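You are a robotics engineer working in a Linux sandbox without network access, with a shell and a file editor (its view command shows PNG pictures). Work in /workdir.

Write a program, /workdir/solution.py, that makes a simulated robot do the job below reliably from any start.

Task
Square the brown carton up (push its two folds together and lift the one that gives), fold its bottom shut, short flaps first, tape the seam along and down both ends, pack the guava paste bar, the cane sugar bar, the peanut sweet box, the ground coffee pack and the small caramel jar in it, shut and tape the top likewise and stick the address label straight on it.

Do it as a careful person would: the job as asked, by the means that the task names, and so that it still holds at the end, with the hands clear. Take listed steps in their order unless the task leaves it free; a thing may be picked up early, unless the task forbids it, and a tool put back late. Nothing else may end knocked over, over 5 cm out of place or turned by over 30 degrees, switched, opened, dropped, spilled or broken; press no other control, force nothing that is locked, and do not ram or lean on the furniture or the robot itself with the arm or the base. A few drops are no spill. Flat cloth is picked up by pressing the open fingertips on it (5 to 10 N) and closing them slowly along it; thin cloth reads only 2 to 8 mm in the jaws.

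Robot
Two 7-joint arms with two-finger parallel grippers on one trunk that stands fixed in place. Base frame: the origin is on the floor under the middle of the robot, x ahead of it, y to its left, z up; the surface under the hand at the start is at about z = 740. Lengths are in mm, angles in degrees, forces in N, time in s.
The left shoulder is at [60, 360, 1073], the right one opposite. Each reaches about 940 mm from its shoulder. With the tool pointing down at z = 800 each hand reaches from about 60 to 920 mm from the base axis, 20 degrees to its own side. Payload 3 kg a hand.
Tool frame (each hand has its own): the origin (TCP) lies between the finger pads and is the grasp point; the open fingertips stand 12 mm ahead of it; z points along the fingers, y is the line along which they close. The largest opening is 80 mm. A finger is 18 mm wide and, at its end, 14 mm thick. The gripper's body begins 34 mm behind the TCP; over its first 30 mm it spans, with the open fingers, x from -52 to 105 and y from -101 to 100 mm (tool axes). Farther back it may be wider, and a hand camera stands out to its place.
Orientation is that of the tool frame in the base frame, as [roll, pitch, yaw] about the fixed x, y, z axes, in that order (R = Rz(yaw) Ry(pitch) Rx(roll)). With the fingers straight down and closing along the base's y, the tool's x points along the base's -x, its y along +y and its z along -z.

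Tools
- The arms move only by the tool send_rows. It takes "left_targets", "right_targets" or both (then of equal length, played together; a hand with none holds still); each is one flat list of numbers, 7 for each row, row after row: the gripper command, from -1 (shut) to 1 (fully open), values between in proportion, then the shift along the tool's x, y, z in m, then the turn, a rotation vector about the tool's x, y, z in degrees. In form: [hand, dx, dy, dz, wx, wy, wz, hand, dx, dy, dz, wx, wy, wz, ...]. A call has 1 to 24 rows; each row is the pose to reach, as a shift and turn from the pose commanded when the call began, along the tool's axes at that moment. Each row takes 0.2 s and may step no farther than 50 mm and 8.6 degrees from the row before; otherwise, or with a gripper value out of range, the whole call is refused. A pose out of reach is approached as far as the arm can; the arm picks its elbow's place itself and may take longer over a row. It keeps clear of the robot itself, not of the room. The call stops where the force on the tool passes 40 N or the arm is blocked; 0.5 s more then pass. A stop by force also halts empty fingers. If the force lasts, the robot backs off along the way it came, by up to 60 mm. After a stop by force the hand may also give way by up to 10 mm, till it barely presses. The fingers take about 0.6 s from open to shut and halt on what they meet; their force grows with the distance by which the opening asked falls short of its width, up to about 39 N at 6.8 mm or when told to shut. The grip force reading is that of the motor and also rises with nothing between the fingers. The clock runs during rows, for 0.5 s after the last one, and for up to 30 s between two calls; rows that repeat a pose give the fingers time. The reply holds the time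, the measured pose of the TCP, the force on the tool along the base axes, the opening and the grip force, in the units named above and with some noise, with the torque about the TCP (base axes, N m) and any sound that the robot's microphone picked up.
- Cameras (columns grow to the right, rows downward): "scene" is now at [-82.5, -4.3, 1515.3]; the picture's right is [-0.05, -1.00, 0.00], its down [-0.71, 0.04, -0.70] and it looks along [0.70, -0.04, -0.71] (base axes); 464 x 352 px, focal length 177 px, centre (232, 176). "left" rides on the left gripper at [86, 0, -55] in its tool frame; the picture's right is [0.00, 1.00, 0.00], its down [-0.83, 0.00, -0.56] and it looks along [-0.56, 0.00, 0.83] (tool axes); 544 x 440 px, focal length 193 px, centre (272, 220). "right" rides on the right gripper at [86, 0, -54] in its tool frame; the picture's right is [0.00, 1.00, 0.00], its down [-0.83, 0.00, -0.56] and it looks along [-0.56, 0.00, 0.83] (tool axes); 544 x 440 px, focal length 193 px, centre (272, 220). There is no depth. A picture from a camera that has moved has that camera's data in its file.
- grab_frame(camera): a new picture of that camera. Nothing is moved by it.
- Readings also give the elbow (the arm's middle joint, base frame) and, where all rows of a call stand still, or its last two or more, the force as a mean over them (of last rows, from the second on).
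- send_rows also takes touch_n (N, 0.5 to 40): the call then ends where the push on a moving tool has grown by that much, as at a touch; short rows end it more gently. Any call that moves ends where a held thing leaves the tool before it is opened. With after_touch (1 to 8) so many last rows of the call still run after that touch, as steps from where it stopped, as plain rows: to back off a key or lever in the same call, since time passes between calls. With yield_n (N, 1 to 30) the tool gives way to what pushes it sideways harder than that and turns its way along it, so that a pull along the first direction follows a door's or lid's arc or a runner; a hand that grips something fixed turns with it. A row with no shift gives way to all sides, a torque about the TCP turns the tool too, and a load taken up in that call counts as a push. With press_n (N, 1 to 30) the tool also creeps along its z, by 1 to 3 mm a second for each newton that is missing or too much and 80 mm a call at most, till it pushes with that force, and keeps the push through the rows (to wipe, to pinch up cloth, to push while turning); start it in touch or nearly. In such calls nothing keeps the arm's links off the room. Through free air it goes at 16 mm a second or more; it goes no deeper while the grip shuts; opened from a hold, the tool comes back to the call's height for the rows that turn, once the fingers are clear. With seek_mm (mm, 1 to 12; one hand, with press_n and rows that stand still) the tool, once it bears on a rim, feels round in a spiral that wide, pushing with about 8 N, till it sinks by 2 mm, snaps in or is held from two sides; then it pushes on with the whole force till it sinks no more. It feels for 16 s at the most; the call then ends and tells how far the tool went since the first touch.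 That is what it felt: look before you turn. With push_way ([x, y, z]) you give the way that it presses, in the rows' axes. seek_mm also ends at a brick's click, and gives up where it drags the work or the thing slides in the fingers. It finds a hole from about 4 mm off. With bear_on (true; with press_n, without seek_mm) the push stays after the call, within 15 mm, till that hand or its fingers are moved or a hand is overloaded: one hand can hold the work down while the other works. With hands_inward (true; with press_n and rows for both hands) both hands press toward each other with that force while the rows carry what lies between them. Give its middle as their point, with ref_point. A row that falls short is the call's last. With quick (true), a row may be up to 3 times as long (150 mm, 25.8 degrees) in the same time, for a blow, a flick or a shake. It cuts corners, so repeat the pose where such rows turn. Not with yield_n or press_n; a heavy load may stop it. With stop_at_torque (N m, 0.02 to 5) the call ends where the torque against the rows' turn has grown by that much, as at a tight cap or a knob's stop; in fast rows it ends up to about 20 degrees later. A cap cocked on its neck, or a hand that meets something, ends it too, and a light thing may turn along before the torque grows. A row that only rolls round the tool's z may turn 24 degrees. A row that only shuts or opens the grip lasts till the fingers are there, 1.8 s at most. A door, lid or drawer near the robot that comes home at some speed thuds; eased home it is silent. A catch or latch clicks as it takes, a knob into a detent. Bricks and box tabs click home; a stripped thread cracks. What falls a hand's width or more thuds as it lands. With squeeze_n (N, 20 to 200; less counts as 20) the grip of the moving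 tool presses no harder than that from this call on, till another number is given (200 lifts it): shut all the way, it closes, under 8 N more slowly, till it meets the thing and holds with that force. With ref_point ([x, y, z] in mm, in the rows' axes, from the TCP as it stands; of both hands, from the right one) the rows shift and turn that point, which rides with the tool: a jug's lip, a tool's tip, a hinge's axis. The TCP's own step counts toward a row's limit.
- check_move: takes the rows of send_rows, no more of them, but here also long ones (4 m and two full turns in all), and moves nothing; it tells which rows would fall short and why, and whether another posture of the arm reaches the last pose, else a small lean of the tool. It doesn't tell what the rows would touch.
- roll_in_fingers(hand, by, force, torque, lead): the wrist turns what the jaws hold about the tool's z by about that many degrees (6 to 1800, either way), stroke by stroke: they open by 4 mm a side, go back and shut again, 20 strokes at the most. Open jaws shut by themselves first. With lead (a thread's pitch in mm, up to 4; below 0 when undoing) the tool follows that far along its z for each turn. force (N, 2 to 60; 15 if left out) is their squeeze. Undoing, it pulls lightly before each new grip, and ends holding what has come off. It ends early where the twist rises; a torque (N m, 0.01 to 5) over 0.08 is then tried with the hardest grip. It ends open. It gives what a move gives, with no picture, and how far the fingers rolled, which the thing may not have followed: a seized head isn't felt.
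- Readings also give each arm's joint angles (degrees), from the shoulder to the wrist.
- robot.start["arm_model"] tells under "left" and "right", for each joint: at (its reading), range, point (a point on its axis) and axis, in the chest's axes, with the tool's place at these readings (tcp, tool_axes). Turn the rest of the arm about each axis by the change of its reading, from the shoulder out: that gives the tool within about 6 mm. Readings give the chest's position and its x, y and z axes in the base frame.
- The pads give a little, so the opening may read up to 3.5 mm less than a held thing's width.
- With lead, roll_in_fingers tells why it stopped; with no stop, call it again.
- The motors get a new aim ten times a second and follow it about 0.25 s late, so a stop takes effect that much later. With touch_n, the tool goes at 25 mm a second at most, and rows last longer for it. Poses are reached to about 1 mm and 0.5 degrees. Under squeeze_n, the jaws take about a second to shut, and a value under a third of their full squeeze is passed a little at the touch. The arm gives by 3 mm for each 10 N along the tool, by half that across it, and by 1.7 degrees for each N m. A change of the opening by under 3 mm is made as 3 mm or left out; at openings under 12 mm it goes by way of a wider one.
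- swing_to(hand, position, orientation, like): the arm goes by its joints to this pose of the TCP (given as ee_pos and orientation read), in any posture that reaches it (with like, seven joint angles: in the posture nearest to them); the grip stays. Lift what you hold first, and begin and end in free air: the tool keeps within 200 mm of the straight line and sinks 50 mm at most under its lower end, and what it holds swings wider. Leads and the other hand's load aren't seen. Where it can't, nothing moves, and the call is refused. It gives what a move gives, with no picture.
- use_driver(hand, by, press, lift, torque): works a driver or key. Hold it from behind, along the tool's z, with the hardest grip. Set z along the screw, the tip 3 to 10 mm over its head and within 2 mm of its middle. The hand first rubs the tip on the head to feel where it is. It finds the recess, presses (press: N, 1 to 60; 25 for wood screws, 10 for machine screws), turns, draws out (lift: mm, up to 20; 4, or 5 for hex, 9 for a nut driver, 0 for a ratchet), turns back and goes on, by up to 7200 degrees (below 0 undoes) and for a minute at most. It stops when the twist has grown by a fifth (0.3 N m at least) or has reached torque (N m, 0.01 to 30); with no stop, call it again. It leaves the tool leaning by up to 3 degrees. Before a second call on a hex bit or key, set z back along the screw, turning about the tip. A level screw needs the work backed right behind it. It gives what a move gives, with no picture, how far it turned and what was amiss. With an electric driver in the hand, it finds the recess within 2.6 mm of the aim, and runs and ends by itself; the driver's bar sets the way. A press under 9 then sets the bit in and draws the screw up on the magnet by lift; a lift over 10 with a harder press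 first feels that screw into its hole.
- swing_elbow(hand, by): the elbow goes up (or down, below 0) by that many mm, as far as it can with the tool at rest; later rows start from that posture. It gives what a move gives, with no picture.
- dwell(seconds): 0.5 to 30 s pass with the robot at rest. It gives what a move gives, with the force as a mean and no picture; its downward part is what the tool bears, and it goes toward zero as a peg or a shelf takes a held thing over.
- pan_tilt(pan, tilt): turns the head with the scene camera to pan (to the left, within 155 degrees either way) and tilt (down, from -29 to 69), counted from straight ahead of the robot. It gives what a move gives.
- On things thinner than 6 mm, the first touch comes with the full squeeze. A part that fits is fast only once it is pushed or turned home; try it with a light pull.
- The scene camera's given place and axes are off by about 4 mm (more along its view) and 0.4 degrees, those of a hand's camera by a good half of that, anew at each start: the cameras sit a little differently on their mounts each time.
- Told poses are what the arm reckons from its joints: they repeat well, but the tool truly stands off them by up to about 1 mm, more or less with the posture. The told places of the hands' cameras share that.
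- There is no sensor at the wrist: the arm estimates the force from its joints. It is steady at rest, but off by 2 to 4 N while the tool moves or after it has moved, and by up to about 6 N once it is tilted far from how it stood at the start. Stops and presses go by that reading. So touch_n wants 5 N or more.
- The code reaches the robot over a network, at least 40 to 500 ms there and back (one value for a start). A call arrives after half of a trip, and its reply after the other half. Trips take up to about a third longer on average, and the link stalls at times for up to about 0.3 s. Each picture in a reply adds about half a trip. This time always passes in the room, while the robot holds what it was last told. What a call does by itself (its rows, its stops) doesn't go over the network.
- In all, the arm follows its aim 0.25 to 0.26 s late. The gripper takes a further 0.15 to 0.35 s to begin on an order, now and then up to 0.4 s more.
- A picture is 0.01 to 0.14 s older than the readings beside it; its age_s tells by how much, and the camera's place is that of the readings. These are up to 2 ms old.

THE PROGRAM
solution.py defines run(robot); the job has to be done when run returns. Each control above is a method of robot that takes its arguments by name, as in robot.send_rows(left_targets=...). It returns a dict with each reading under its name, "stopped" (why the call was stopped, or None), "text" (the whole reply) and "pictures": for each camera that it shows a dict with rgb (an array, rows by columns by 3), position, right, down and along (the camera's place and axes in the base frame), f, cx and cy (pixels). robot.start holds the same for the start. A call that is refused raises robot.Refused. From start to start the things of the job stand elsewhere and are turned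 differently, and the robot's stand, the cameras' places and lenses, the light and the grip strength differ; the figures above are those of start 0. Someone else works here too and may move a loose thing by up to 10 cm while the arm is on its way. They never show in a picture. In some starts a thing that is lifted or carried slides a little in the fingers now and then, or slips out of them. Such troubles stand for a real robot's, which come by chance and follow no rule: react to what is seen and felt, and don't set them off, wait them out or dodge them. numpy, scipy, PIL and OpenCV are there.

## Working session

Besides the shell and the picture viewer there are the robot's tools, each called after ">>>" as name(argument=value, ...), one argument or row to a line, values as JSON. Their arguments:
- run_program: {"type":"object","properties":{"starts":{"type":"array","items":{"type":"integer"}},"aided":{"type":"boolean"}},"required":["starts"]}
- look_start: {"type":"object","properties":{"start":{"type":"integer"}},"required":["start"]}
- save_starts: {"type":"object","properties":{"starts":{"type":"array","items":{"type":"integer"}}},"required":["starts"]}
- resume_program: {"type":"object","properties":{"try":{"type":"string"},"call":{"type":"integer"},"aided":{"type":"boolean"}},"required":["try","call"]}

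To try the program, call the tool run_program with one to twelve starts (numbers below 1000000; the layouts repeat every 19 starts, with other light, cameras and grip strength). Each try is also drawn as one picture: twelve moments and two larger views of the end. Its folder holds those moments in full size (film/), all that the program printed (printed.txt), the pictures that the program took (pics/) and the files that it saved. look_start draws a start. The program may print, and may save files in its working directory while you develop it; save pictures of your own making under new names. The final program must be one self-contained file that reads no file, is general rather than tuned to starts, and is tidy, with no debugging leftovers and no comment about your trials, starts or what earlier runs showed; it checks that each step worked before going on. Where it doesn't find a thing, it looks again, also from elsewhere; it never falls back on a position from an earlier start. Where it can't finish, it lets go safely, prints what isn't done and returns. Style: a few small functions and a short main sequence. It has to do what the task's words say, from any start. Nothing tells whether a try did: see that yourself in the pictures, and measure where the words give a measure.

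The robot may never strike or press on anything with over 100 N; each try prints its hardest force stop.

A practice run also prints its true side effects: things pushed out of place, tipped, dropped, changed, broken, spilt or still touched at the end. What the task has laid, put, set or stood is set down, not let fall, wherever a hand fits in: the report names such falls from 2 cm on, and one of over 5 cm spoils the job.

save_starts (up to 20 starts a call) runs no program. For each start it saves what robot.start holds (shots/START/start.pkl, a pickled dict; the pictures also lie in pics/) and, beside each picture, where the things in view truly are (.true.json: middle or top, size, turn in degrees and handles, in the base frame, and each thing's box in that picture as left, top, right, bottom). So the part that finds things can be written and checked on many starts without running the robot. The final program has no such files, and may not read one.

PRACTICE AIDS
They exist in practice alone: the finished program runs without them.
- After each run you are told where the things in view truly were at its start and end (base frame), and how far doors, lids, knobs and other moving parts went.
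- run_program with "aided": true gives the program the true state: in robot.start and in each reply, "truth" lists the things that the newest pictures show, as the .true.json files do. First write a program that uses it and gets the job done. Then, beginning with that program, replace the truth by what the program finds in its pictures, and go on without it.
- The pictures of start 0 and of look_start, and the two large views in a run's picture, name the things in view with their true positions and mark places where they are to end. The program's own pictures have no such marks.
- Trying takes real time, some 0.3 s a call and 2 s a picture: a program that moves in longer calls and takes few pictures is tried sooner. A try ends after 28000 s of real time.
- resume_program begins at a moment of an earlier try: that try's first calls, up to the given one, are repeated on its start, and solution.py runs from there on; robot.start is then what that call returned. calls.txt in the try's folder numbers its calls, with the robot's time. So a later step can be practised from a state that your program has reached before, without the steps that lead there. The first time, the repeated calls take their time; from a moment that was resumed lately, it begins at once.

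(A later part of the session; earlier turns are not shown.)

>>> run_program(
  starts=[199,200,203,204,205,206,209,210,216,220,230,233],
)

```text
start 199: the program ran to its end; ended at 1089 s after 566 calls; force stops 0; side effects: none; picture: runs/177_start199/film.png
truly, at the start (base frame, mm): brown carton middle [710.0, 125.0, 742.0], turned -90.0 degrees; guava paste bar middle [670.0, 318.0, 756.0], turned 95.0 degrees; brown carton inside top [665.0, 125.0, 828.0], turned -90.0 degrees; cane sugar bar middle [769.0, 333.0, 754.0], turned 143.0 degrees; peanut sweet box middle [866.0, 470.0, 757.0], turned 98.0 degrees; ground coffee pack middle [739.0, 458.0, 759.0], turned 68.0 degrees; small caramel jar middle [567.0, 366.0, 770.0], turned 1.0 degrees; address label middle [695.0, -435.0, 815.0], turned -90.0 degrees; brown carton back bottom flap middle [616.0, -45.0, 752.0], turned to 0.0 degrees (shut 90.0, open 0.0); brown carton back wall middle [710.0, -45.0, 752.0], turned to 178.0 degrees (shut 90.0, open 0.0); red tape gun middle [724.0, -266.0, 769.0], turned 2.0 degrees; brown carton back top flap middle [804.0, -45.0, 752.0], turned to 0.0 degrees (shut 90.0, open 0.0); brown carton left bottom flap middle [620.0, 160.0, 749.0], turned to 0.0 degrees (shut 90.0, open 0.0); brown carton left wall middle [710.0, 160.0, 749.0], turned to 2.0 degrees (shut 90.0, open 0.0); brown carton front bottom flap middle [616.0, 125.0, 742.0], turned to 0.0 degrees (shut 90.0, open 0.0); brown carton left top flap middle [800.0, 160.0, 749.0], turned to 0.0 degrees (shut 90.0, open 0.0)
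truly, at the end (base frame, mm): brown carton middle [562.0, -61.0, 792.0], turned 137.0 degrees; address label middle [589.0, -27.0, 845.0], turned -133.0 degrees; label feeder middle [721.0, -435.0, 777.0], turned -90.0 degrees; red tape gun middle [722.0, -266.0, 769.0], turned 3.0 degrees; brown carton right top flap middle [563.0, 59.0, 839.0], turned to 89.9 degrees (shut 90.0, open 0.0); brown carton left top flap middle [676.0, -50.0, 839.0], turned to 89.9 degrees (shut 90.0, open 0.0); brown carton back top flap middle [647.0, 39.0, 843.0], turned to 90.0 degrees (shut 90.0, open 0.0); brown carton front top flap middle [592.0, -29.0, 843.0], turned to 90.1 degrees (shut 90.0, open 0.0); brown carton right wall middle [530.0, 88.0, 792.0], turned to 87.9 degrees (shut 90.0, open 0.0); brown carton back wall middle [676.0, 70.0, 792.0], turned to 92.1 degrees (shut 90.0, open 0.0); brown carton left wall middle [708.0, -78.0, 792.0], turned to 87.9 degrees (shut 90.0, open 0.0)
truly, parts that move: brown carton back bottom flap turns from 90 (shut) to 0 (open) degrees: 0 at the start, -89.2 to 90.3 on the way, 90 at the end; brown carton back wall turns from 90 (shut) to 0 (open) degrees: 178 at the start, 45 to 178 on the way, 92.1 at the end; brown carton back top flap turns from 90 (shut) to 0 (open) degrees: 0 at the start, -109.2 to 90.3 on the way, 90 at the end; brown carton left bottom flap turns from 90 (shut) to 0 (open) degrees: 0 at the start, 0 to 124.9 on the way, 89.7 at the end; brown carton left wall turns from 90 (shut) to 0 (open) degrees: 2 at the start, 2 to 135 on the way, 87.9 at the end; brown carton front bottom flap turns from 90 (shut) to 0 (open) degrees: 0 at the start, -108.2 to 90.3 on the way, 90 at the end; brown carton left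 top flap turns from 90 (shut) to 0 (open) degrees: 0 at the start, -100 to 127.9 on the way, 89.9 at the end; brown carton right bottom flap turns from 90 (shut) to 0 (open) degrees: -0 at the start, -0 to 128.8 on the way, 89.7 at the end
Trouble at 'pack the peanut sweet box': something is in the way of the fingers

start 200: the program ran to its end; ended at 1091 s after 553 calls; force stops 0; side effects: none; picture: runs/177_start200/film.png
truly, at the start (base frame, mm): brown carton middle [710.0, 25.0, 742.0], turned -90.0 degrees; guava paste bar middle [806.0, 346.0, 756.0], turned -155.0 degrees; brown carton inside top [665.0, 25.0, 828.0], turned -90.0 degrees; cane sugar bar middle [671.0, 233.0, 754.0], turned 81.0 degrees; peanut sweet box middle [859.0, 243.0, 757.0], turned 49.0 degrees; ground coffee pack middle [708.0, 439.0, 759.0], turned -9.0 degrees; small caramel jar middle [587.0, 319.0, 770.0], turned 78.0 degrees; address label middle [695.0, -535.0, 815.0], turned -90.0 degrees; brown carton back bottom flap middle [616.0, -145.0, 752.0], turned to 0.0 degrees (shut 90.0, open 0.0); brown carton back wall middle [710.0, -145.0, 752.0], turned to 178.0 degrees (shut 90.0, open 0.0); brown carton front bottom flap middle [616.0, 25.0, 742.0], turned to 0.0 degrees (shut 90.0, open 0.0); brown carton left bottom flap middle [620.0, 60.0, 749.0], turned to 0.0 degrees (shut 90.0, open 0.0); brown carton left wall middle [710.0, 60.0, 749.0], turned to 2.0 degrees (shut 90.0, open 0.0)
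truly, at the end (base frame, mm): brown carton middle [564.0, -90.0, 792.0], turned 134.0 degrees; address label middle [596.0, -53.0, 845.0], turned -136.0 degrees; red tape gun middle [726.0, -365.0, 769.0], turned 2.0 degrees; brown carton left top flap middle [677.0, -85.0, 839.0], turned to 89.9 degrees (shut 90.0, open 0.0); brown carton front top flap middle [594.0, -60.0, 843.0], turned to 90.1 degrees (shut 90.0, open 0.0); brown carton left wall middle [709.0, -115.0, 792.0], turned to 87.9 degrees (shut 90.0, open 0.0); label feeder middle [721.0, -535.0, 777.0], turned -90.0 degrees; brown carton right top flap middle [570.0, 30.0, 839.0], turned to 89.9 degrees (shut 90.0, open 0.0); brown carton back top flap middle [653.0, 5.0, 843.0], turned to 90.0 degrees (shut 90.0, open 0.0); brown carton right wall middle [539.0, 60.0, 792.0], turned to 87.9 degrees (shut 90.0, open 0.0); brown carton back wall middle [684.0, 35.0, 792.0], turned to 92.1 degrees (shut 90.0, open 0.0)
truly, parts that move: brown carton back bottom flap turns from 90 (shut) to 0 (open) degrees: 0 at the start, -89.4 to 90.3 on the way, 90 at the end; brown carton back wall turns from 90 (shut) to 0 (open) degrees: 178 at the start, 45 to 178 on the way, 92.1 at the end; brown carton front bottom flap turns from 90 (shut) to 0 (open) degrees: 0 at the start, -109.3 to 90.3 on the way, 90 at the end; brown carton left bottom flap turns from 90 (shut) to 0 (open) degrees: 0 at the start, 0 to 123.5 on the way, 89.7 at the end; brown carton left wall turns from 90 (shut) to 0 (open) degrees: 2 at the start, 2 to 135 on the way, 87.9 at the end; brown carton back top flap turns from 90 (shut) to 0 (open) degrees: 0 at the start, -109.4 to 90.3 on the way, 90 at the end; brown carton left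 top flap turns from 90 (shut) to 0 (open) degrees: 0 at the start, -100.1 to 127.2 on the way, 89.9 at the end; brown carton front top flap turns from 90 (shut) to 0 (open) degrees: 0 at the start, -88.9 to 90.3 on the way, 90.1 at the end
Trouble at 'make room': it slipped out of the fingers
Trouble at 'pack the cane sugar bar': it slipped out of the fingers

start 203: the program ran to its end; ended at 1359 s after 556 calls; force stops 0; side effects: none; picture: runs/177_start203/film.png
truly, at the start (base frame, mm): guava paste bar middle [599.0, 365.0, 756.0], turned -108.0 degrees; brown carton inside top [665.0, 125.0, 828.0], turned -90.0 degrees; cane sugar bar middle [688.0, 309.0, 754.0], turned -69.0 degrees; peanut sweet box middle [890.0, 330.0, 757.0], turned -9.0 degrees; ground coffee pack middle [736.0, 512.0, 759.0], turned 178.0 degrees; small caramel jar middle [615.0, 477.0, 770.0], turned -46.0 degrees; address label middle [695.0, -435.0, 815.0], turned -90.0 degrees; brown carton back bottom flap middle [616.0, -45.0, 752.0], turned to 0.0 degrees (shut 90.0, open 0.0); brown carton back wall middle [710.0, -45.0, 752.0], turned to 178.0 degrees (shut 90.0, open 0.0); brown carton back top flap middle [804.0, -45.0, 752.0], turned to 0.0 degrees (shut 90.0, open 0.0); brown carton front bottom flap middle [616.0, 125.0, 742.0], turned to 0.0 degrees (shut 90.0, open 0.0); brown carton left bottom flap middle [620.0, 160.0, 749.0], turned to 0.0 degrees (shut 90.0, open 0.0); brown carton left wall middle [710.0, 160.0, 749.0], turned to 2.0 degrees (shut 90.0, open 0.0); red tape gun middle [724.0, -266.0, 769.0], turned 2.0 degrees; brown carton front top flap middle [804.0, 125.0, 742.0], turned to 0.0 degrees (shut 90.0, open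 0.0); brown carton left top flap middle [800.0, 160.0, 749.0], turned to 0.0 degrees (shut 90.0, open 0.0)
truly, at the end (base frame, mm): brown carton middle [566.0, -61.0, 792.0], turned 134.0 degrees; address label middle [599.0, -27.0, 845.0], turned -137.0 degrees; label feeder middle [721.0, -435.0, 777.0], turned -90.0 degrees; red tape gun middle [724.0, -268.0, 769.0], turned 2.0 degrees; brown carton right top flap middle [573.0, 59.0, 839.0], turned to 89.9 degrees (shut 90.0, open 0.0); brown carton left top flap middle [680.0, -56.0, 839.0], turned to 89.9 degrees (shut 90.0, open 0.0); brown carton back top flap middle [656.0, 33.0, 843.0], turned to 90.0 degrees (shut 90.0, open 0.0); brown carton front top flap middle [597.0, -31.0, 843.0], turned to 90.2 degrees (shut 90.0, open 0.0); brown carton right wall middle [542.0, 89.0, 792.0], turned to 88.2 degrees (shut 90.0, open 0.0); brown carton left wall middle [711.0, -87.0, 792.0], turned to 88.2 degrees (shut 90.0, open 0.0); brown carton back wall middle [688.0, 63.0, 792.0], turned to 91.8 degrees (shut 90.0, open 0.0)
truly, parts that move: brown carton back bottom flap turns from 90 (shut) to 0 (open) degrees: 0 at the start, -91.6 to 90.3 on the way, 90 at the end; brown carton back wall turns from 90 (shut) to 0 (open) degrees: 178 at the start, 45 to 178 on the way, 91.8 at the end; brown carton back top flap turns from 90 (shut) to 0 (open) degrees: 0 at the start, -108.9 to 90.3 on the way, 90 at the end; brown carton front bottom flap turns from 90 (shut) to 0 (open) degrees: 0 at the start, -109 to 90.3 on the way, 90 at the end; brown carton left bottom flap turns from 90 (shut) to 0 (open) degrees: 0 at the start, 0 to 127.1 on the way, 89.7 at the end; brown carton left wall turns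 from 90 (shut) to 0 (open) degrees: 2 at the start, 2 to 135 on the way, 88.2 at the end; brown carton front top flap turns from 90 (shut) to 0 (open) degrees: 0 at the start, -91.2 to 90.3 on the way, 90.2 at the end; brown carton left top flap turns from 90 (shut) to 0 (open) degrees: 0 at the start, -99 to 128.7 on the way, 89.9 at the end
Trouble at 'tape the bottom': the roller has caught

start 204: the program ran to its end; ended at 1173 s after 608 calls; force stops 0; side effects: none; picture: runs/177_start204/film.png
truly, at the start (base frame, mm): guava paste bar middle [571.0, 178.0, 756.0], turned -99.0 degrees; brown carton inside top [682.0, 0.0, 828.0], turned -93.0 degrees; cane sugar bar middle [662.0, 209.0, 754.0], turned -66.0 degrees; peanut sweet box middle [845.0, 184.0, 757.0], turned -68.0 degrees; ground coffee pack middle [815.0, 351.0, 759.0], turned -49.0 degrees; small caramel jar middle [576.0, 306.0, 770.0], turned -73.0 degrees; address label middle [660.0, -624.0, 815.0], turned -85.0 degrees; brown carton back bottom flap middle [622.0, -166.0, 752.0], turned to 0.0 degrees (shut 90.0, open 0.0); brown carton back wall middle [716.0, -172.0, 752.0], turned to 178.0 degrees (shut 90.0, open 0.0); red tape gun middle [741.0, -424.0, 769.0], turned 8.0 degrees; brown carton back top flap middle [810.0, -178.0, 752.0], turned to 0.0 degrees (shut 90.0, open 0.0); brown carton front bottom flap middle [633.0, 3.0, 742.0], turned to 0.0 degrees (shut 90.0, open 0.0); brown carton left bottom flap middle [639.0, 38.0, 749.0], turned to 0.0 degrees (shut 90.0, open 0.0); label feeder middle [686.0, -622.0, 777.0], turned -85.0 degrees; brown carton left wall middle [728.0, 33.0, 749.0], turned to 2.0 degrees (shut 90.0, open 0.0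); brown carton front top flap middle [820.0, -8.0, 742.0], turned to 0.0 degrees (shut 90.0, open 0.0)
truly, at the end (base frame, mm): brown carton middle [560.0, -86.0, 792.0], turned 135.0 degrees; address label middle [591.0, -47.0, 845.0], turned -134.0 degrees; brown carton left top flap middle [674.0, -78.0, 839.0], turned to 89.9 degrees (shut 90.0, open 0.0); red tape gun middle [743.0, -427.0, 769.0], turned 7.0 degrees; brown carton front top flap middle [591.0, -55.0, 843.0], turned to 90.1 degrees (shut 90.0, open 0.0); brown carton left wall middle [706.0, -108.0, 792.0], turned to 87.9 degrees (shut 90.0, open 0.0); brown carton right top flap middle [564.0, 34.0, 839.0], turned to 89.9 degrees (shut 90.0, open 0.0); brown carton back top flap middle [648.0, 11.0, 843.0], turned to 90.0 degrees (shut 90.0, open 0.0); brown carton right wall middle [533.0, 64.0, 792.0], turned to 87.9 degrees (shut 90.0, open 0.0); brown carton back wall middle [678.0, 42.0, 792.0], turned to 92.1 degrees (shut 90.0, open 0.0); label feeder middle [686.0, -622.0, 777.0], turned -85.0 degrees
truly, parts that move: brown carton back bottom flap turns from 90 (shut) to 0 (open) degrees: 0 at the start, -89.5 to 90.3 on the way, 90 at the end; brown carton back wall turns from 90 (shut) to 0 (open) degrees: 178 at the start, 45 to 178 on the way, 92.1 at the end; brown carton back top flap turns from 90 (shut) to 0 (open) degrees: 0 at the start, -109 to 90.3 on the way, 90 at the end; brown carton front bottom flap turns from 90 (shut) to 0 (open) degrees: 0 at the start, -108.9 to 90.3 on the way, 90 at the end; brown carton left bottom flap turns from 90 (shut) to 0 (open) degrees: 0 at the start, 0 to 121 on the way, 89.7 at the end; brown carton left wall turns from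 90 (shut) to 0 (open) degrees: 2 at the start, 2 to 135 on the way, 87.9 at the end; brown carton front top flap turns from 90 (shut) to 0 (open) degrees: 0 at the start, -89.6 to 90.4 on the way, 90.1 at the end; brown carton left top flap turns from 90 (shut) to 0 (open) degrees: 0 at the start, -99.3 to 125.7 on the way, 89.9 at the end
Trouble at 'pack the cane sugar bar': the fingers have missed
Trouble at 'pack the cane sugar bar': it slipped out of the fingers
Trouble at 'pack the peanut sweet box': it slipped out of the fingers

start 205: the program ran to its end; ended at 1050 s after 535 calls; force stops 0; side effects: none; picture: runs/177_start205/film.png
truly, at the start (base frame, mm): brown carton middle [652.0, 232.0, 742.0], turned -78.0 degrees; guava paste bar middle [625.0, 439.0, 756.0], turned -43.0 degrees; brown carton inside top [609.0, 223.0, 828.0], turned -78.0 degrees; cane sugar bar middle [886.0, 426.0, 754.0], turned 6.0 degrees; peanut sweet box middle [636.0, 630.0, 757.0], turned -101.0 degrees; ground coffee pack middle [807.0, 594.0, 759.0], turned -158.0 degrees; small caramel jar middle [554.0, 548.0, 770.0], turned 88.0 degrees; address label middle [765.0, -436.0, 815.0], turned -51.0 degrees; brown carton back bottom flap middle [596.0, 47.0, 752.0], turned to 0.0 degrees (shut 90.0, open 0.0); brown carton back wall middle [687.0, 66.0, 752.0], turned to 178.0 degrees (shut 90.0, open 0.0); brown carton back top flap middle [779.0, 85.0, 752.0], turned to 0.0 degrees (shut 90.0, open 0.0); red tape gun middle [714.0, -205.0, 769.0], turned 12.0 degrees; brown carton front bottom flap middle [561.0, 213.0, 742.0], turned to 0.0 degrees (shut 90.0, open 0.0); brown carton left bottom flap middle [557.0, 248.0, 749.0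], turned to 0.0 degrees (shut 90.0, open 0.0); brown carton left wall middle [645.0, 267.0, 749.0], turned to 2.0 degrees (shut 90.0, open 0.0); brown carton front top flap middle [744.0, 252.0, 742.0], turned to 0.0 degrees (shut 90.0, open 0.0)
truly, at the end (base frame, mm): brown carton middle [566.0, -31.0, 792.0], turned 138.0 degrees; address label middle [591.0, 3.0, 845.0], turned -136.0 degrees; brown carton right top flap middle [564.0, 89.0, 839.0], turned to 89.9 degrees (shut 90.0, open 0.0); brown carton back top flap middle [648.0, 70.0, 843.0], turned to 90.0 degrees (shut 90.0, open 0.0); label feeder middle [785.0, -419.0, 777.0], turned -51.0 degrees; red tape gun middle [718.0, -206.0, 769.0], turned 12.0 degrees; brown carton right wall middle [531.0, 117.0, 792.0], turned to 87.9 degrees (shut 90.0, open 0.0); brown carton back wall middle [677.0, 102.0, 792.0], turned to 92.1 degrees (shut 90.0, open 0.0); brown carton left top flap middle [679.0, -19.0, 839.0], turned to 89.9 degrees (shut 90.0, open 0.0); brown carton front top flap middle [594.0, 1.0, 843.0], turned to 90.1 degrees (shut 90.0, open 0.0); brown carton left wall middle [712.0, -46.0, 792.0], turned to 87.9 degrees (shut 90.0, open 0.0)
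truly, parts that move: brown carton back bottom flap turns from 90 (shut) to 0 (open) degrees: 0 at the start, -89.5 to 90.3 on the way, 90 at the end; brown carton back wall turns from 90 (shut) to 0 (open) degrees: 178 at the start, 45 to 178 on the way, 92.1 at the end; brown carton back top flap turns from 90 (shut) to 0 (open) degrees: 0 at the start, -109.1 to 90.3 on the way, 90 at the end; brown carton front bottom flap turns from 90 (shut) to 0 (open) degrees: 0 at the start, -109 to 90.3 on the way, 90 at the end; brown carton left bottom flap turns from 90 (shut) to 0 (open) degrees: 0 at the start, 0 to 122.9 on the way, 89.7 at the end; brown carton left wall turns from 90 (shut) to 0 (open) degrees: 2 at the start, 2 to 135 on the way, 87.9 at the end; brown carton front top flap turns from 90 (shut) to 0 (open) degrees: 0 at the start, -89.7 to 90.3 on the way, 90.1 at the end; brown carton left top flap turns from 90 (shut) to 0 (open) degrees: 0 at the start, -98.3 to 125.7 on the way, 89.9 at the end
Trouble at 'pack the ground coffee pack': the fingers have missed

start 206: the program ran to its end; ended at 1187 s after 492 calls; force stops 0; side effects: none; picture: runs/177_start206/film.png
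truly, at the start (base frame, mm): guava paste bar middle [630.0, 424.0, 756.0], turned 46.0 degrees; brown carton inside top [639.0, 52.0, 828.0], turned -86.0 degrees; cane sugar bar middle [720.0, 303.0, 754.0], turned -178.0 degrees; peanut sweet box middle [870.0, 240.0, 757.0], turned 106.0 degrees; ground coffee pack middle [594.0, 288.0, 759.0], turned -52.0 degrees; small caramel jar middle [847.0, 346.0, 770.0], turned 140.0 degrees; address label middle [715.0, -531.0, 815.0], turned -100.0 degrees; brown carton left bottom flap middle [591.0, 83.0, 749.0], turned to 0.0 degrees (shut 90.0, open 0.0); brown carton back bottom flap middle [602.0, -121.0, 752.0], turned to 0.0 degrees (shut 90.0, open 0.0); brown carton front bottom flap middle [590.0, 48.0, 742.0], turned to 0.0 degrees (shut 90.0, open 0.0); brown carton left wall middle [681.0, 90.0, 749.0], turned to 2.0 degrees (shut 90.0, open 0.0)
truly, at the end (base frame, mm): brown carton middle [562.0, -85.0, 792.0], turned 137.0 degrees; address label middle [592.0, -50.0, 845.0], turned -132.0 degrees; brown carton left top flap middle [678.0, -74.0, 839.0], turned to 89.8 degrees (shut 90.0, open 0.0); red tape gun middle [764.0, -388.0, 769.0], turned 1.0 degrees; brown carton front top flap middle [591.0, -53.0, 843.0], turned to 90.1 degrees (shut 90.0, open 0.0); brown carton left wall middle [710.0, -103.0, 792.0], turned to 89.7 degrees (shut 90.0, open 0.0); brown carton right top flap middle [562.0, 33.0, 839.0], turned to 89.8 degrees (shut 90.0, open 0.0); label feeder middle [741.0, -535.0, 777.0], turned -100.0 degrees; brown carton back top flap middle [650.0, 12.0, 843.0], turned to 90.0 degrees (shut 90.0, open 0.0); brown carton right wall middle [531.0, 62.0, 792.0], turned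 to 89.7 degrees (shut 90.0, open 0.0); brown carton back wall middle [679.0, 44.0, 792.0], turned to 90.3 degrees (shut 90.0, open 0.0)
truly, parts that move: brown carton left bottom flap turns from 90 (shut) to 0 (open) degrees: 0 at the start, 0 to 123.1 on the way, 89.7 at the end; brown carton back bottom flap turns from 90 (shut) to 0 (open) degrees: 0 at the start, -89 to 90.3 on the way, 90 at the end; brown carton front bottom flap turns from 90 (shut) to 0 (open) degrees: 0 at the start, -109.4 to 90.3 on the way, 90 at the end; brown carton left wall turns from 90 (shut) to 0 (open) degrees: 2 at the start, 2 to 135 on the way, 89.7 at the end; brown carton left top flap turns from 90 (shut) to 0 (open) degrees: 0 at the start, -98.5 to 124.9 on the way, 89.8 at the end; brown carton back wall turns from 90 (shut) to 0 (open) degrees: 178 at the start, 45 to 178 on the way, 90.3 at the end; brown carton back top flap turns from 90 (shut) to 0 (open) degrees: 0 at the start, -108.1 to 90.3 on the way, 90 at the end; brown carton front top flap turns from 90 (shut) to 0 (open) degrees: 0 at the start, -89.1 to 90.3 on the way, 90.1 at the end

start 209: the program ran to its end; ended at 729 s after 350 calls; force stops 0; side effects: none; picture: runs/177_start209/film.png
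truly, at the start (base frame, mm): guava paste bar middle [575.0, 258.0, 756.0], turned -54.0 degrees; brown carton inside top [665.0, 75.0, 828.0], turned -90.0 degrees; cane sugar bar middle [755.0, 309.0, 754.0], turned -83.0 degrees; peanut sweet box middle [847.0, 295.0, 757.0], turned 52.0 degrees; ground coffee pack middle [794.0, 488.0, 759.0], turned 75.0 degrees; small caramel jar middle [665.0, 386.0, 770.0], turned -84.0 degrees; address label middle [695.0, -485.0, 815.0], turned -90.0 degrees; brown carton back bottom flap middle [616.0, -95.0, 752.0], turned to 0.0 degrees (shut 90.0, open 0.0); brown carton back wall middle [710.0, -95.0, 752.0], turned to 178.0 degrees (shut 90.0, open 0.0); brown carton front bottom flap middle [616.0, 75.0, 742.0], turned to 0.0 degrees (shut 90.0, open 0.0); brown carton left bottom flap middle [620.0, 110.0, 749.0], turned to 0.0 degrees (shut 90.0, open 0.0); red tape gun middle [724.0, -316.0, 769.0], turned 2.0 degrees; brown carton back top flap middle [804.0, -95.0, 752.0], turned to 0.0 degrees (shut 90.0, open 0.0); brown carton left wall middle [710.0, 110.0, 749.0], turned to 2.0 degrees (shut 90.0, open 0.0); brown carton front top flap middle [804.0, 75.0, 742.0], turned to 0.0 degrees (shut 90.0, open 0.0)
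truly, at the end (base frame, mm): brown carton middle [690.0, 40.0, 876.0], turned 134.0 degrees; guava paste bar middle [600.0, 488.0, 756.0], turned -90.0 degrees; brown carton inside top [628.0, -21.0, 921.0], turned 134.0 degrees; cane sugar bar middle [755.0, 309.0, 754.0], turned -83.0 degrees; peanut sweet box middle [847.0, 295.0, 757.0], turned 52.0 degrees; ground coffee pack middle [794.0, 488.0, 759.0], turned 75.0 degrees; small caramel jar middle [665.0, 386.0, 770.0], turned -84.0 degrees; address label middle [695.0, -485.0, 815.0], turned -90.0 degrees; brown carton left bottom flap middle [682.0, -74.0, 923.0], turned to 89.7 degrees (shut 90.0, open 0.0); brown carton left wall middle [711.0, -106.0, 876.0], turned to 88.0 degrees (shut 90.0, open 0.0); brown carton back bottom flap middle [593.0, -47.0, 927.0], turned to 90.0 degrees (shut 90.0, open 0.0); brown carton back wall middle [562.0, -77.0, 876.0], turned to 92.0 degrees (shut 90.0, open 0.0); brown carton right bottom flap middle [570.0, 37.0, 923.0], turned to 89.7 degrees (shut 90.0, open 0.0); brown carton right wall middle [541.0, 68.0, 876.0], turned to 88.0 degrees (shut 90.0, open 0.0); brown carton front bottom flap middle [659.0, 10.0, 927.0], turned to 90.0 degrees (shut 90.0, open 0.0); label feeder middle [721.0, -485.0, 777.0], turned -90.0 degrees
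truly, parts that move: brown carton back bottom flap turns from 90 (shut) to 0 (open) degrees: 0 at the start, -89.3 to 90.4 on the way, 90 at the end; brown carton back wall turns from 90 (shut) to 0 (open) degrees: 178 at the start, 45 to 178 on the way, 92 at the end; brown carton front bottom flap turns from 90 (shut) to 0 (open) degrees: 0 at the start, -109 to 90.3 on the way, 90 at the end; brown carton left bottom flap turns from 90 (shut) to 0 (open) degrees: 0 at the start, 0 to 123.9 on the way, 89.7 at the end; brown carton back top flap turns from 90 (shut) to 0 (open) degrees: 0 at the start, 0 to 1.1 on the way, 0.8 at the end; brown carton left wall turns from 90 (shut) to 0 (open) degrees: 2 at the start, 2 to 135 on the way, 88 at the end; brown carton front top flap turns from 90 (shut) to 0 (open) degrees: 0 at the start, -0.2 to 1.8 on the way, 1.7 at the end; brown carton right bottom flap turns from 90 (shut) to 0 (open) degrees: -0 at the start, -0 to 124.1 on the way, 89.7 at the end
Trouble at 'tape the bottom': it slipped out of the fingers
Trouble at 'tape the bottom': the arm finds no way there
Trouble at 'tape the bottom': the arm finds no way there
Trouble at 'tape the bottom': the arm finds no way there
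Trouble at 'tape the bottom': the arm finds no way there
Trouble at 'tape the bottom': the arm finds no way there
Trouble at 'tape the bottom': the arm finds no way there
Trouble at 'tape the bottom': the arm finds no way there
Not done: tape the bottom; turn the carton over; set it straight; spread the long top flaps; spread the short top flaps; pack the guava paste bar; pack the cane sugar bar; pack the peanut sweet box; pack the ground coffee pack; pack the small caramel jar; fold the short top flaps; fold the long top flaps; tape the top; lay the label on it; press the label on; put the gun back

start 210: the program ran to its end; ended at 1031 s after 498 calls; force stops 0; side effects: none; picture: runs/177_start210/film.png
truly, at the start (base frame, mm): brown carton middle [677.0, 43.0, 742.0], turned -84.0 degrees; guava paste bar middle [700.0, 299.0, 756.0], turned 13.0 degrees; brown carton inside top [632.0, 38.0, 828.0], turned -84.0 degrees; cane sugar bar middle [581.0, 307.0, 754.0], turned 30.0 degrees; peanut sweet box middle [703.0, 540.0, 757.0], turned 98.0 degrees; ground coffee pack middle [857.0, 242.0, 759.0], turned 94.0 degrees; small caramel jar middle [581.0, 513.0, 770.0], turned -90.0 degrees; address label middle [728.0, -510.0, 815.0], turned -105.0 degrees; brown carton left bottom flap middle [584.0, 69.0, 749.0], turned to 0.0 degrees (shut 90.0, open 0.0); brown carton front bottom flap middle [583.0, 33.0, 742.0], turned to 0.0 degrees (shut 90.0, open 0.0); brown carton left wall middle [673.0, 77.0, 749.0], turned to 2.0 degrees (shut 90.0, open 0.0); brown carton back bottom flap middle [600.0, -136.0, 752.0], turned to 0.0 degrees (shut 90.0, open 0.0); brown carton left top flap middle [763.0, 86.0, 749.0], turned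 to 0.0 degrees (shut 90.0, open 0.0); brown carton back wall middle [694.0, -127.0, 752.0], turned to 178.0 degrees (shut 90.0, open 0.0); brown carton front top flap middle [770.0, 52.0, 742.0], turned to 0.0 degrees (shut 90.0, open 0.0)
truly, at the end (base frame, mm): brown carton middle [568.0, -86.0, 792.0], turned 136.0 degrees; address label middle [600.0, -50.0, 845.0], turned -135.0 degrees; brown carton left top flap middle [682.0, -77.0, 839.0], turned to 89.8 degrees (shut 90.0, open 0.0); brown carton front top flap middle [598.0, -55.0, 843.0], turned to 90.1 degrees (shut 90.0, open 0.0); red tape gun middle [801.0, -304.0, 769.0], turned -6.0 degrees; brown carton left wall middle [715.0, -106.0, 792.0], turned to 88.0 degrees (shut 90.0, open 0.0); brown carton right top flap middle [570.0, 34.0, 839.0], turned to 89.8 degrees (shut 90.0, open 0.0); label feeder middle [754.0, -517.0, 777.0], turned -105.0 degrees; brown carton back top flap middle [654.0, 12.0, 843.0], turned to 90.0 degrees (shut 90.0, open 0.0); brown carton right wall middle [538.0, 63.0, 792.0], turned to 88.0 degrees (shut 90.0, open 0.0); brown carton back wall middle [684.0, 43.0, 792.0], turned to 92.0 degrees (shut 90.0, open 0.0)
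truly, parts that move: brown carton left bottom flap turns from 90 (shut) to 0 (open) degrees: 0 at the start, 0 to 123.4 on the way, 89.7 at the end; brown carton front bottom flap turns from 90 (shut) to 0 (open) degrees: 0 at the start, -108 to 90.3 on the way, 90 at the end; brown carton left wall turns from 90 (shut) to 0 (open) degrees: 2 at the start, 2 to 135 on the way, 88 at the end; brown carton back bottom flap turns from 90 (shut) to 0 (open) degrees: 0 at the start, -89.7 to 90.3 on the way, 90 at the end; brown carton left top flap turns from 90 (shut) to 0 (open) degrees: 0 at the start, -100.6 to 126.4 on the way, 89.8 at the end; brown carton back wall turns from 90 (shut) to 0 (open) degrees: 178 at the start, 45 to 178 on the way, 92 at the end; brown carton front top flap turns from 90 (shut) to 0 (open) degrees: 0 at the start, -91.1 to 90.3 on the way, 90.1 at the end; brown carton back top flap turns from 90 (shut) to 0 (open) degrees: 0 at the start, -109.4 to 90.3 on the way, 90 at the end
Trouble at 'pack the small caramel jar': it slipped out of the fingers

start 216: the program ran to its end; ended at 1141 s after 560 calls; force stops 1, the hardest at 40 N; side effects: none; picture: runs/177_start216/film.png
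truly, at the start (base frame, mm): brown carton middle [724.0, 159.0, 742.0], turned -99.0 degrees; guava paste bar middle [609.0, 428.0, 756.0], turned 155.0 degrees; brown carton inside top [680.0, 166.0, 828.0], turned -99.0 degrees; cane sugar bar middle [720.0, 357.0, 754.0], turned -85.0 degrees; peanut sweet box middle [840.0, 366.0, 757.0], turned -103.0 degrees; ground coffee pack middle [904.0, 495.0, 759.0], turned -53.0 degrees; small caramel jar middle [737.0, 530.0, 770.0], turned -31.0 degrees; address label middle [705.0, -370.0, 815.0], turned -115.0 degrees; brown carton right bottom flap middle [603.0, -30.0, 745.0], turned to -0.0 degrees (shut 90.0, open 0.0); brown carton back bottom flap middle [605.0, 5.0, 752.0], turned to 0.0 degrees (shut 90.0, open 0.0); brown carton back wall middle [698.0, -9.0, 752.0], turned to 178.0 degrees (shut 90.0, open 0.0); red tape gun middle [751.0, -200.0, 769.0], turned -8.0 degrees; brown carton back top flap middle [790.0, -23.0, 752.0], turned to 0.0 degrees (shut 90.0, open 0.0); brown carton front bottom flap middle [631.0, 173.0, 742.0], turned to 0.0 degrees (shut 90.0, open 0.0); brown carton left bottom flap middle [640.0, 207.0, 749.0], turned to 0.0 degrees (shut 90.0, open 0.0); brown carton left wall middle [729.0, 194.0, 749.0], turned to 2.0 degrees (shut 90.0, open 0.0)
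truly, at the end (base frame, mm): brown carton middle [560.0, 0.0, 792.0], turned 139.0 degrees; address label middle [588.0, 38.0, 845.0], turned -131.0 degrees; brown carton right top flap middle [556.0, 120.0, 839.0], turned to 89.9 degrees (shut 90.0, open 0.0); brown carton back top flap middle [641.0, 103.0, 843.0], turned to 90.0 degrees (shut 90.0, open 0.0); label feeder middle [729.0, -381.0, 777.0], turned -115.0 degrees; brown carton back wall middle [669.0, 135.0, 792.0], turned to 92.2 degrees (shut 90.0, open 0.0); brown carton right wall middle [523.0, 147.0, 792.0], turned to 87.8 degrees (shut 90.0, open 0.0); red tape gun middle [749.0, -200.0, 769.0], turned -8.0 degrees; brown carton front top flap middle [588.0, 33.0, 843.0], turned to 90.2 degrees (shut 90.0, open 0.0); brown carton left top flap middle [673.0, 15.0, 839.0], turned to 89.9 degrees (shut 90.0, open 0.0)
truly, parts that move: brown carton right bottom flap turns from 90 (shut) to 0 (open) degrees: -0 at the start, -0 to 123.2 on the way, 89.7 at the end; brown carton back bottom flap turns from 90 (shut) to 0 (open) degrees: 0 at the start, -89.4 to 90.3 on the way, 90 at the end; brown carton back wall turns from 90 (shut) to 0 (open) degrees: 178 at the start, 45 to 178 on the way, 92.2 at the end; brown carton back top flap turns from 90 (shut) to 0 (open) degrees: 0 at the start, -108.4 to 90.3 on the way, 90 at the end; brown carton front bottom flap turns from 90 (shut) to 0 (open) degrees: 0 at the start, -109.3 to 90.3 on the way, 90 at the end; brown carton left bottom flap turns from 90 (shut) to 0 (open) degrees: 0 at the start, 0 to 123.9 on the way, 89.7 at the end; brown carton left wall turns from 90 (shut) to 0 (open) degrees: 2 at the start, 2 to 135 on the way,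 87.8 at the end; brown carton left top flap turns from 90 (shut) to 0 (open) degrees: 0 at the start, -102 to 124.7 on the way, 89.9 at the end
Trouble at 'square the carton up': stopped in row 7 (right hand): the force on the tool passed its limit at 40 N (the readings are from after the stop); the commanded pose is now the measured one

start 220: the program ran to its end; ended at 1092 s after 496 calls; force stops 0; side effects: none; picture: runs/177_start220/film.png
truly, at the start (base frame, mm): guava paste bar middle [605.0, 365.0, 756.0], turned 52.0 degrees; brown carton inside top [699.0, 56.0, 828.0], turned -93.0 degrees; cane sugar bar middle [720.0, 366.0, 754.0], turned -170.0 degrees; peanut sweet box middle [710.0, 478.0, 757.0], turned 5.0 degrees; ground coffee pack middle [904.0, 438.0, 759.0], turned -96.0 degrees; small caramel jar middle [844.0, 301.0, 770.0], turned 30.0 degrees; address label middle [737.0, -493.0, 815.0], turned -110.0 degrees; brown carton back bottom flap middle [640.0, -111.0, 752.0], turned to 0.0 degrees (shut 90.0, open 0.0); brown carton back wall middle [734.0, -117.0, 752.0], turned to 178.0 degrees (shut 90.0, open 0.0); brown carton front bottom flap middle [650.0, 59.0, 742.0], turned to 0.0 degrees (shut 90.0, open 0.0); red tape gun middle [743.0, -320.0, 769.0], turned -1.0 degrees; brown carton left bottom flap middle [656.0, 93.0, 749.0], turned to 0.0 degrees (shut 90.0, open 0.0); brown carton back top flap middle [828.0, -122.0, 752.0], turned to 0.0 degrees (shut 90.0, open 0.0); brown carton left wall middle [746.0, 88.0, 749.0], turned to 2.0 degrees (shut 90.0, open 0.0)
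truly, at the end (base frame, mm): brown carton middle [567.0, -81.0, 792.0], turned 135.0 degrees; address label middle [597.0, -40.0, 845.0], turned -136.0 degrees; red tape gun middle [746.0, -326.0, 769.0], turned -13.0 degrees; brown carton left top flap middle [681.0, -74.0, 839.0], turned to 89.8 degrees (shut 90.0, open 0.0); brown carton front top flap middle [597.0, -51.0, 843.0], turned to 90.1 degrees (shut 90.0, open 0.0); brown carton left wall middle [712.0, -104.0, 792.0], turned to 87.8 degrees (shut 90.0, open 0.0); label feeder middle [761.0, -502.0, 777.0], turned -110.0 degrees; brown carton right top flap middle [571.0, 39.0, 839.0], turned to 89.8 degrees (shut 90.0, open 0.0); brown carton back top flap middle [655.0, 16.0, 843.0], turned to 90.0 degrees (shut 90.0, open 0.0); brown carton right wall middle [540.0, 69.0, 792.0], turned to 87.8 degrees (shut 90.0, open 0.0); brown carton back wall middle [685.0, 46.0, 792.0], turned to 92.2 degrees (shut 90.0, open 0.0)
truly, parts that move: brown carton back bottom flap turns from 90 (shut) to 0 (open) degrees: 0 at the start, -89.7 to 90.3 on the way, 90 at the end; brown carton back wall turns from 90 (shut) to 0 (open) degrees: 178 at the start, 45 to 178 on the way, 92.2 at the end; brown carton front bottom flap turns from 90 (shut) to 0 (open) degrees: 0 at the start, -108.4 to 90.3 on the way, 90 at the end; brown carton left bottom flap turns from 90 (shut) to 0 (open) degrees: 0 at the start, 0 to 124 on the way, 89.7 at the end; brown carton back top flap turns from 90 (shut) to 0 (open) degrees: 0 at the start, -109 to 90.3 on the way, 90 at the end; brown carton left wall turns from 90 (shut) to 0 (open) degrees: 2 at the start, 2 to 135 on the way, 87.8 at the end; brown carton left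 top flap turns from 90 (shut) to 0 (open) degrees: 0 at the start, -100.3 to 125.7 on the way, 89.8 at the end; brown carton front top flap turns from 90 (shut) to 0 (open) degrees: 0 at the start, -90.1 to 90.3 on the way, 90.1 at the end

start 230: the program ran to its end; ended at 1095 s after 549 calls; force stops 0; side effects: none; picture: runs/177_start230/film.png
truly, at the start (base frame, mm): guava paste bar middle [610.0, 180.0, 756.0], turned -88.0 degrees; brown carton inside top [665.0, -25.0, 828.0], turned -90.0 degrees; cane sugar bar middle [729.0, 157.0, 754.0], turned 79.0 degrees; peanut sweet box middle [841.0, 340.0, 757.0], turned -168.0 degrees; ground coffee pack middle [698.0, 369.0, 759.0], turned -10.0 degrees; small caramel jar middle [868.0, 136.0, 770.0], turned -170.0 degrees; address label middle [695.0, -585.0, 815.0], turned -90.0 degrees; brown carton back bottom flap middle [616.0, -195.0, 752.0], turned to 0.0 degrees (shut 90.0, open 0.0); brown carton back wall middle [710.0, -195.0, 752.0], turned to 178.0 degrees (shut 90.0, open 0.0); red tape gun middle [724.0, -416.0, 769.0], turned 2.0 degrees; brown carton back top flap middle [804.0, -195.0, 752.0], turned to 0.0 degrees (shut 90.0, open 0.0); brown carton front bottom flap middle [616.0, -25.0, 742.0], turned to 0.0 degrees (shut 90.0, open 0.0); label feeder middle [721.0, -585.0, 777.0], turned -90.0 degrees; brown carton left bottom flap middle [620.0, 10.0, 749.0], turned to 0.0 degrees (shut 90.0, open 0.0); brown carton left wall middle [710.0, 10.0, 749.0], turned to 2.0 degrees (shut 90.0, open 0.0); brown carton front top flap middle [804.0, -25.0, 742.0], turned to 0.0 degrees (shut 90.0, open 0.0)
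truly, at the end (base frame, mm): brown carton middle [554.0, -79.0, 792.0], turned 137.0 degrees; address label middle [593.0, -51.0, 845.0], turned -134.0 degrees; red tape gun middle [721.0, -418.0, 769.0], turned 2.0 degrees; brown carton left top flap middle [668.0, -69.0, 839.0], turned to 89.9 degrees (shut 90.0, open 0.0); brown carton front top flap middle [583.0, -48.0, 843.0], turned to 90.2 degrees (shut 90.0, open 0.0); brown carton left wall middle [700.0, -97.0, 792.0], turned to 88.0 degrees (shut 90.0, open 0.0); brown carton right top flap middle [555.0, 41.0, 839.0], turned to 89.9 degrees (shut 90.0, open 0.0); brown carton back top flap middle [639.0, 20.0, 843.0], turned to 90.0 degrees (shut 90.0, open 0.0); brown carton right wall middle [523.0, 70.0, 792.0], turned to 88.0 degrees (shut 90.0, open 0.0); brown carton back wall middle [669.0, 51.0, 792.0], turned to 92.0 degrees (shut 90.0, open 0.0); label feeder middle [721.0, -585.0, 777.0], turned -90.0 degrees
truly, parts that move: brown carton back bottom flap turns from 90 (shut) to 0 (open) degrees: 0 at the start, -89.7 to 90.3 on the way, 90 at the end; brown carton back wall turns from 90 (shut) to 0 (open) degrees: 178 at the start, 45 to 178 on the way, 92 at the end; brown carton back top flap turns from 90 (shut) to 0 (open) degrees: 0 at the start, -109.2 to 90.3 on the way, 90 at the end; brown carton front bottom flap turns from 90 (shut) to 0 (open) degrees: 0 at the start, -109 to 90.3 on the way, 90 at the end; brown carton left bottom flap turns from 90 (shut) to 0 (open) degrees: 0 at the start, 0 to 128.5 on the way, 89.7 at the end; brown carton left wall turns from 90 (shut) to 0 (open) degrees: 2 at the start, 2 to 135 on the way, 88 at the end; brown carton front top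 flap turns from 90 (shut) to 0 (open) degrees: 0 at the start, -90.3 to 90.3 on the way, 90.2 at the end; brown carton left top flap turns from 90 (shut) to 0 (open) degrees: 0 at the start, -100 to 131.8 on the way, 89.9 at the end
Trouble at 'pack the ground coffee pack': it slipped out of the fingers

start 233: the program ran to its end; ended at 1170 s after 535 calls; force stops 0; side effects: none; picture: runs/177_start233/film.png
truly, at the start (base frame, mm): guava paste bar middle [644.0, 219.0, 756.0], turned -94.0 degrees; brown carton inside top [664.0, 0.0, 828.0], turned -80.0 degrees; cane sugar bar middle [749.0, 217.0, 754.0], turned 169.0 degrees; peanut sweet box middle [934.0, 243.0, 757.0], turned -67.0 degrees; ground coffee pack middle [765.0, 371.0, 759.0], turned -84.0 degrees; small caramel jar middle [865.0, 455.0, 770.0], turned -39.0 degrees; address label middle [665.0, -553.0, 815.0], turned -117.0 degrees; brown carton back bottom flap middle [645.0, -176.0, 752.0], turned to 0.0 degrees (shut 90.0, open 0.0); brown carton back wall middle [737.0, -159.0, 752.0], turned to 178.0 degrees (shut 90.0, open 0.0); brown carton front bottom flap middle [615.0, -8.0, 742.0], turned to 0.0 degrees (shut 90.0, open 0.0); brown carton left bottom flap middle [613.0, 27.0, 749.0], turned to 0.0 degrees (shut 90.0, open 0.0); brown carton back top flap middle [830.0, -143.0, 752.0], turned to 0.0 degrees (shut 90.0, open 0.0); red tape gun middle [766.0, -328.0, 769.0], turned -9.0 degrees; brown carton left wall middle [701.0, 43.0, 749.0], turned to 2.0 degrees (shut 90.0, open 0.0); brown carton front top flap middle [800.0, 25.0, 742.0], turned to 0.0 degrees (shut 90.0, open 0.0); brown carton left top flap middle [790.0, 58.0, 749.0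], turned to 0.0 degrees (shut 90.0, open 0.0)
truly, at the end (base frame, mm): brown carton middle [562.0, -85.0, 792.0], turned 136.0 degrees; address label middle [590.0, -39.0, 845.0], turned -134.0 degrees; brown carton left top flap middle [676.0, -77.0, 839.0], turned to 89.8 degrees (shut 90.0, open 0.0); red tape gun middle [768.0, -329.0, 769.0], turned -10.0 degrees; brown carton front top flap middle [592.0, -54.0, 843.0], turned to 90.1 degrees (shut 90.0, open 0.0); brown carton left wall middle [708.0, -106.0, 792.0], turned to 87.7 degrees (shut 90.0, open 0.0); brown carton right top flap middle [565.0, 35.0, 839.0], turned to 89.8 degrees (shut 90.0, open 0.0); label feeder middle [688.0, -565.0, 777.0], turned -117.0 degrees; brown carton back top flap middle [648.0, 13.0, 843.0], turned to 90.1 degrees (shut 90.0, open 0.0); brown carton right wall middle [533.0, 64.0, 792.0], turned to 87.7 degrees (shut 90.0, open 0.0); brown carton back wall middle [678.0, 44.0, 792.0], turned to 92.3 degrees (shut 90.0, open 0.0)
truly, parts that move: brown carton back bottom flap turns from 90 (shut) to 0 (open) degrees: 0 at the start, -90.1 to 90.4 on the way, 90 at the end; brown carton back wall turns from 90 (shut) to 0 (open) degrees: 178 at the start, 45 to 178 on the way, 92.3 at the end; brown carton front bottom flap turns from 90 (shut) to 0 (open) degrees: 0 at the start, -108.9 to 90.3 on the way, 90 at the end; brown carton left bottom flap turns from 90 (shut) to 0 (open) degrees: 0 at the start, 0 to 124.9 on the way, 89.7 at the end; brown carton back top flap turns from 90 (shut) to 0 (open) degrees: 0 at the start, -109.1 to 90.3 on the way, 90.1 at the end; brown carton left wall turns from 90 (shut) to 0 (open) degrees: 2 at the start, 2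 to 135 on the way, 87.7 at the end; brown carton front top flap turns from 90 (shut) to 0 (open) degrees: 0 at the start, -90.1 to 90.3 on the way, 90.1 at the end; brown carton left top flap turns from 90 (shut) to 0 (open) degrees: 0 at the start, -99.4 to 124.6 on the way, 89.8 at the end
```

```bash
cd /workdir/dev && ./ver.py 177 0 6 && cp /tmp/v.png /tmp/v1.png && ./ver.py 177 6 12 && cp /tmp/v.png /tmp/v2.png; ls ../runs | grep ^177; wc -l ../solution.py
```

```text
177_start199
177_start200
177_start203
177_start204
177_start205
177_start206
177_start209
177_start210
177_start216
177_start220
177_start230
177_start233
1680 ../solution.py
```

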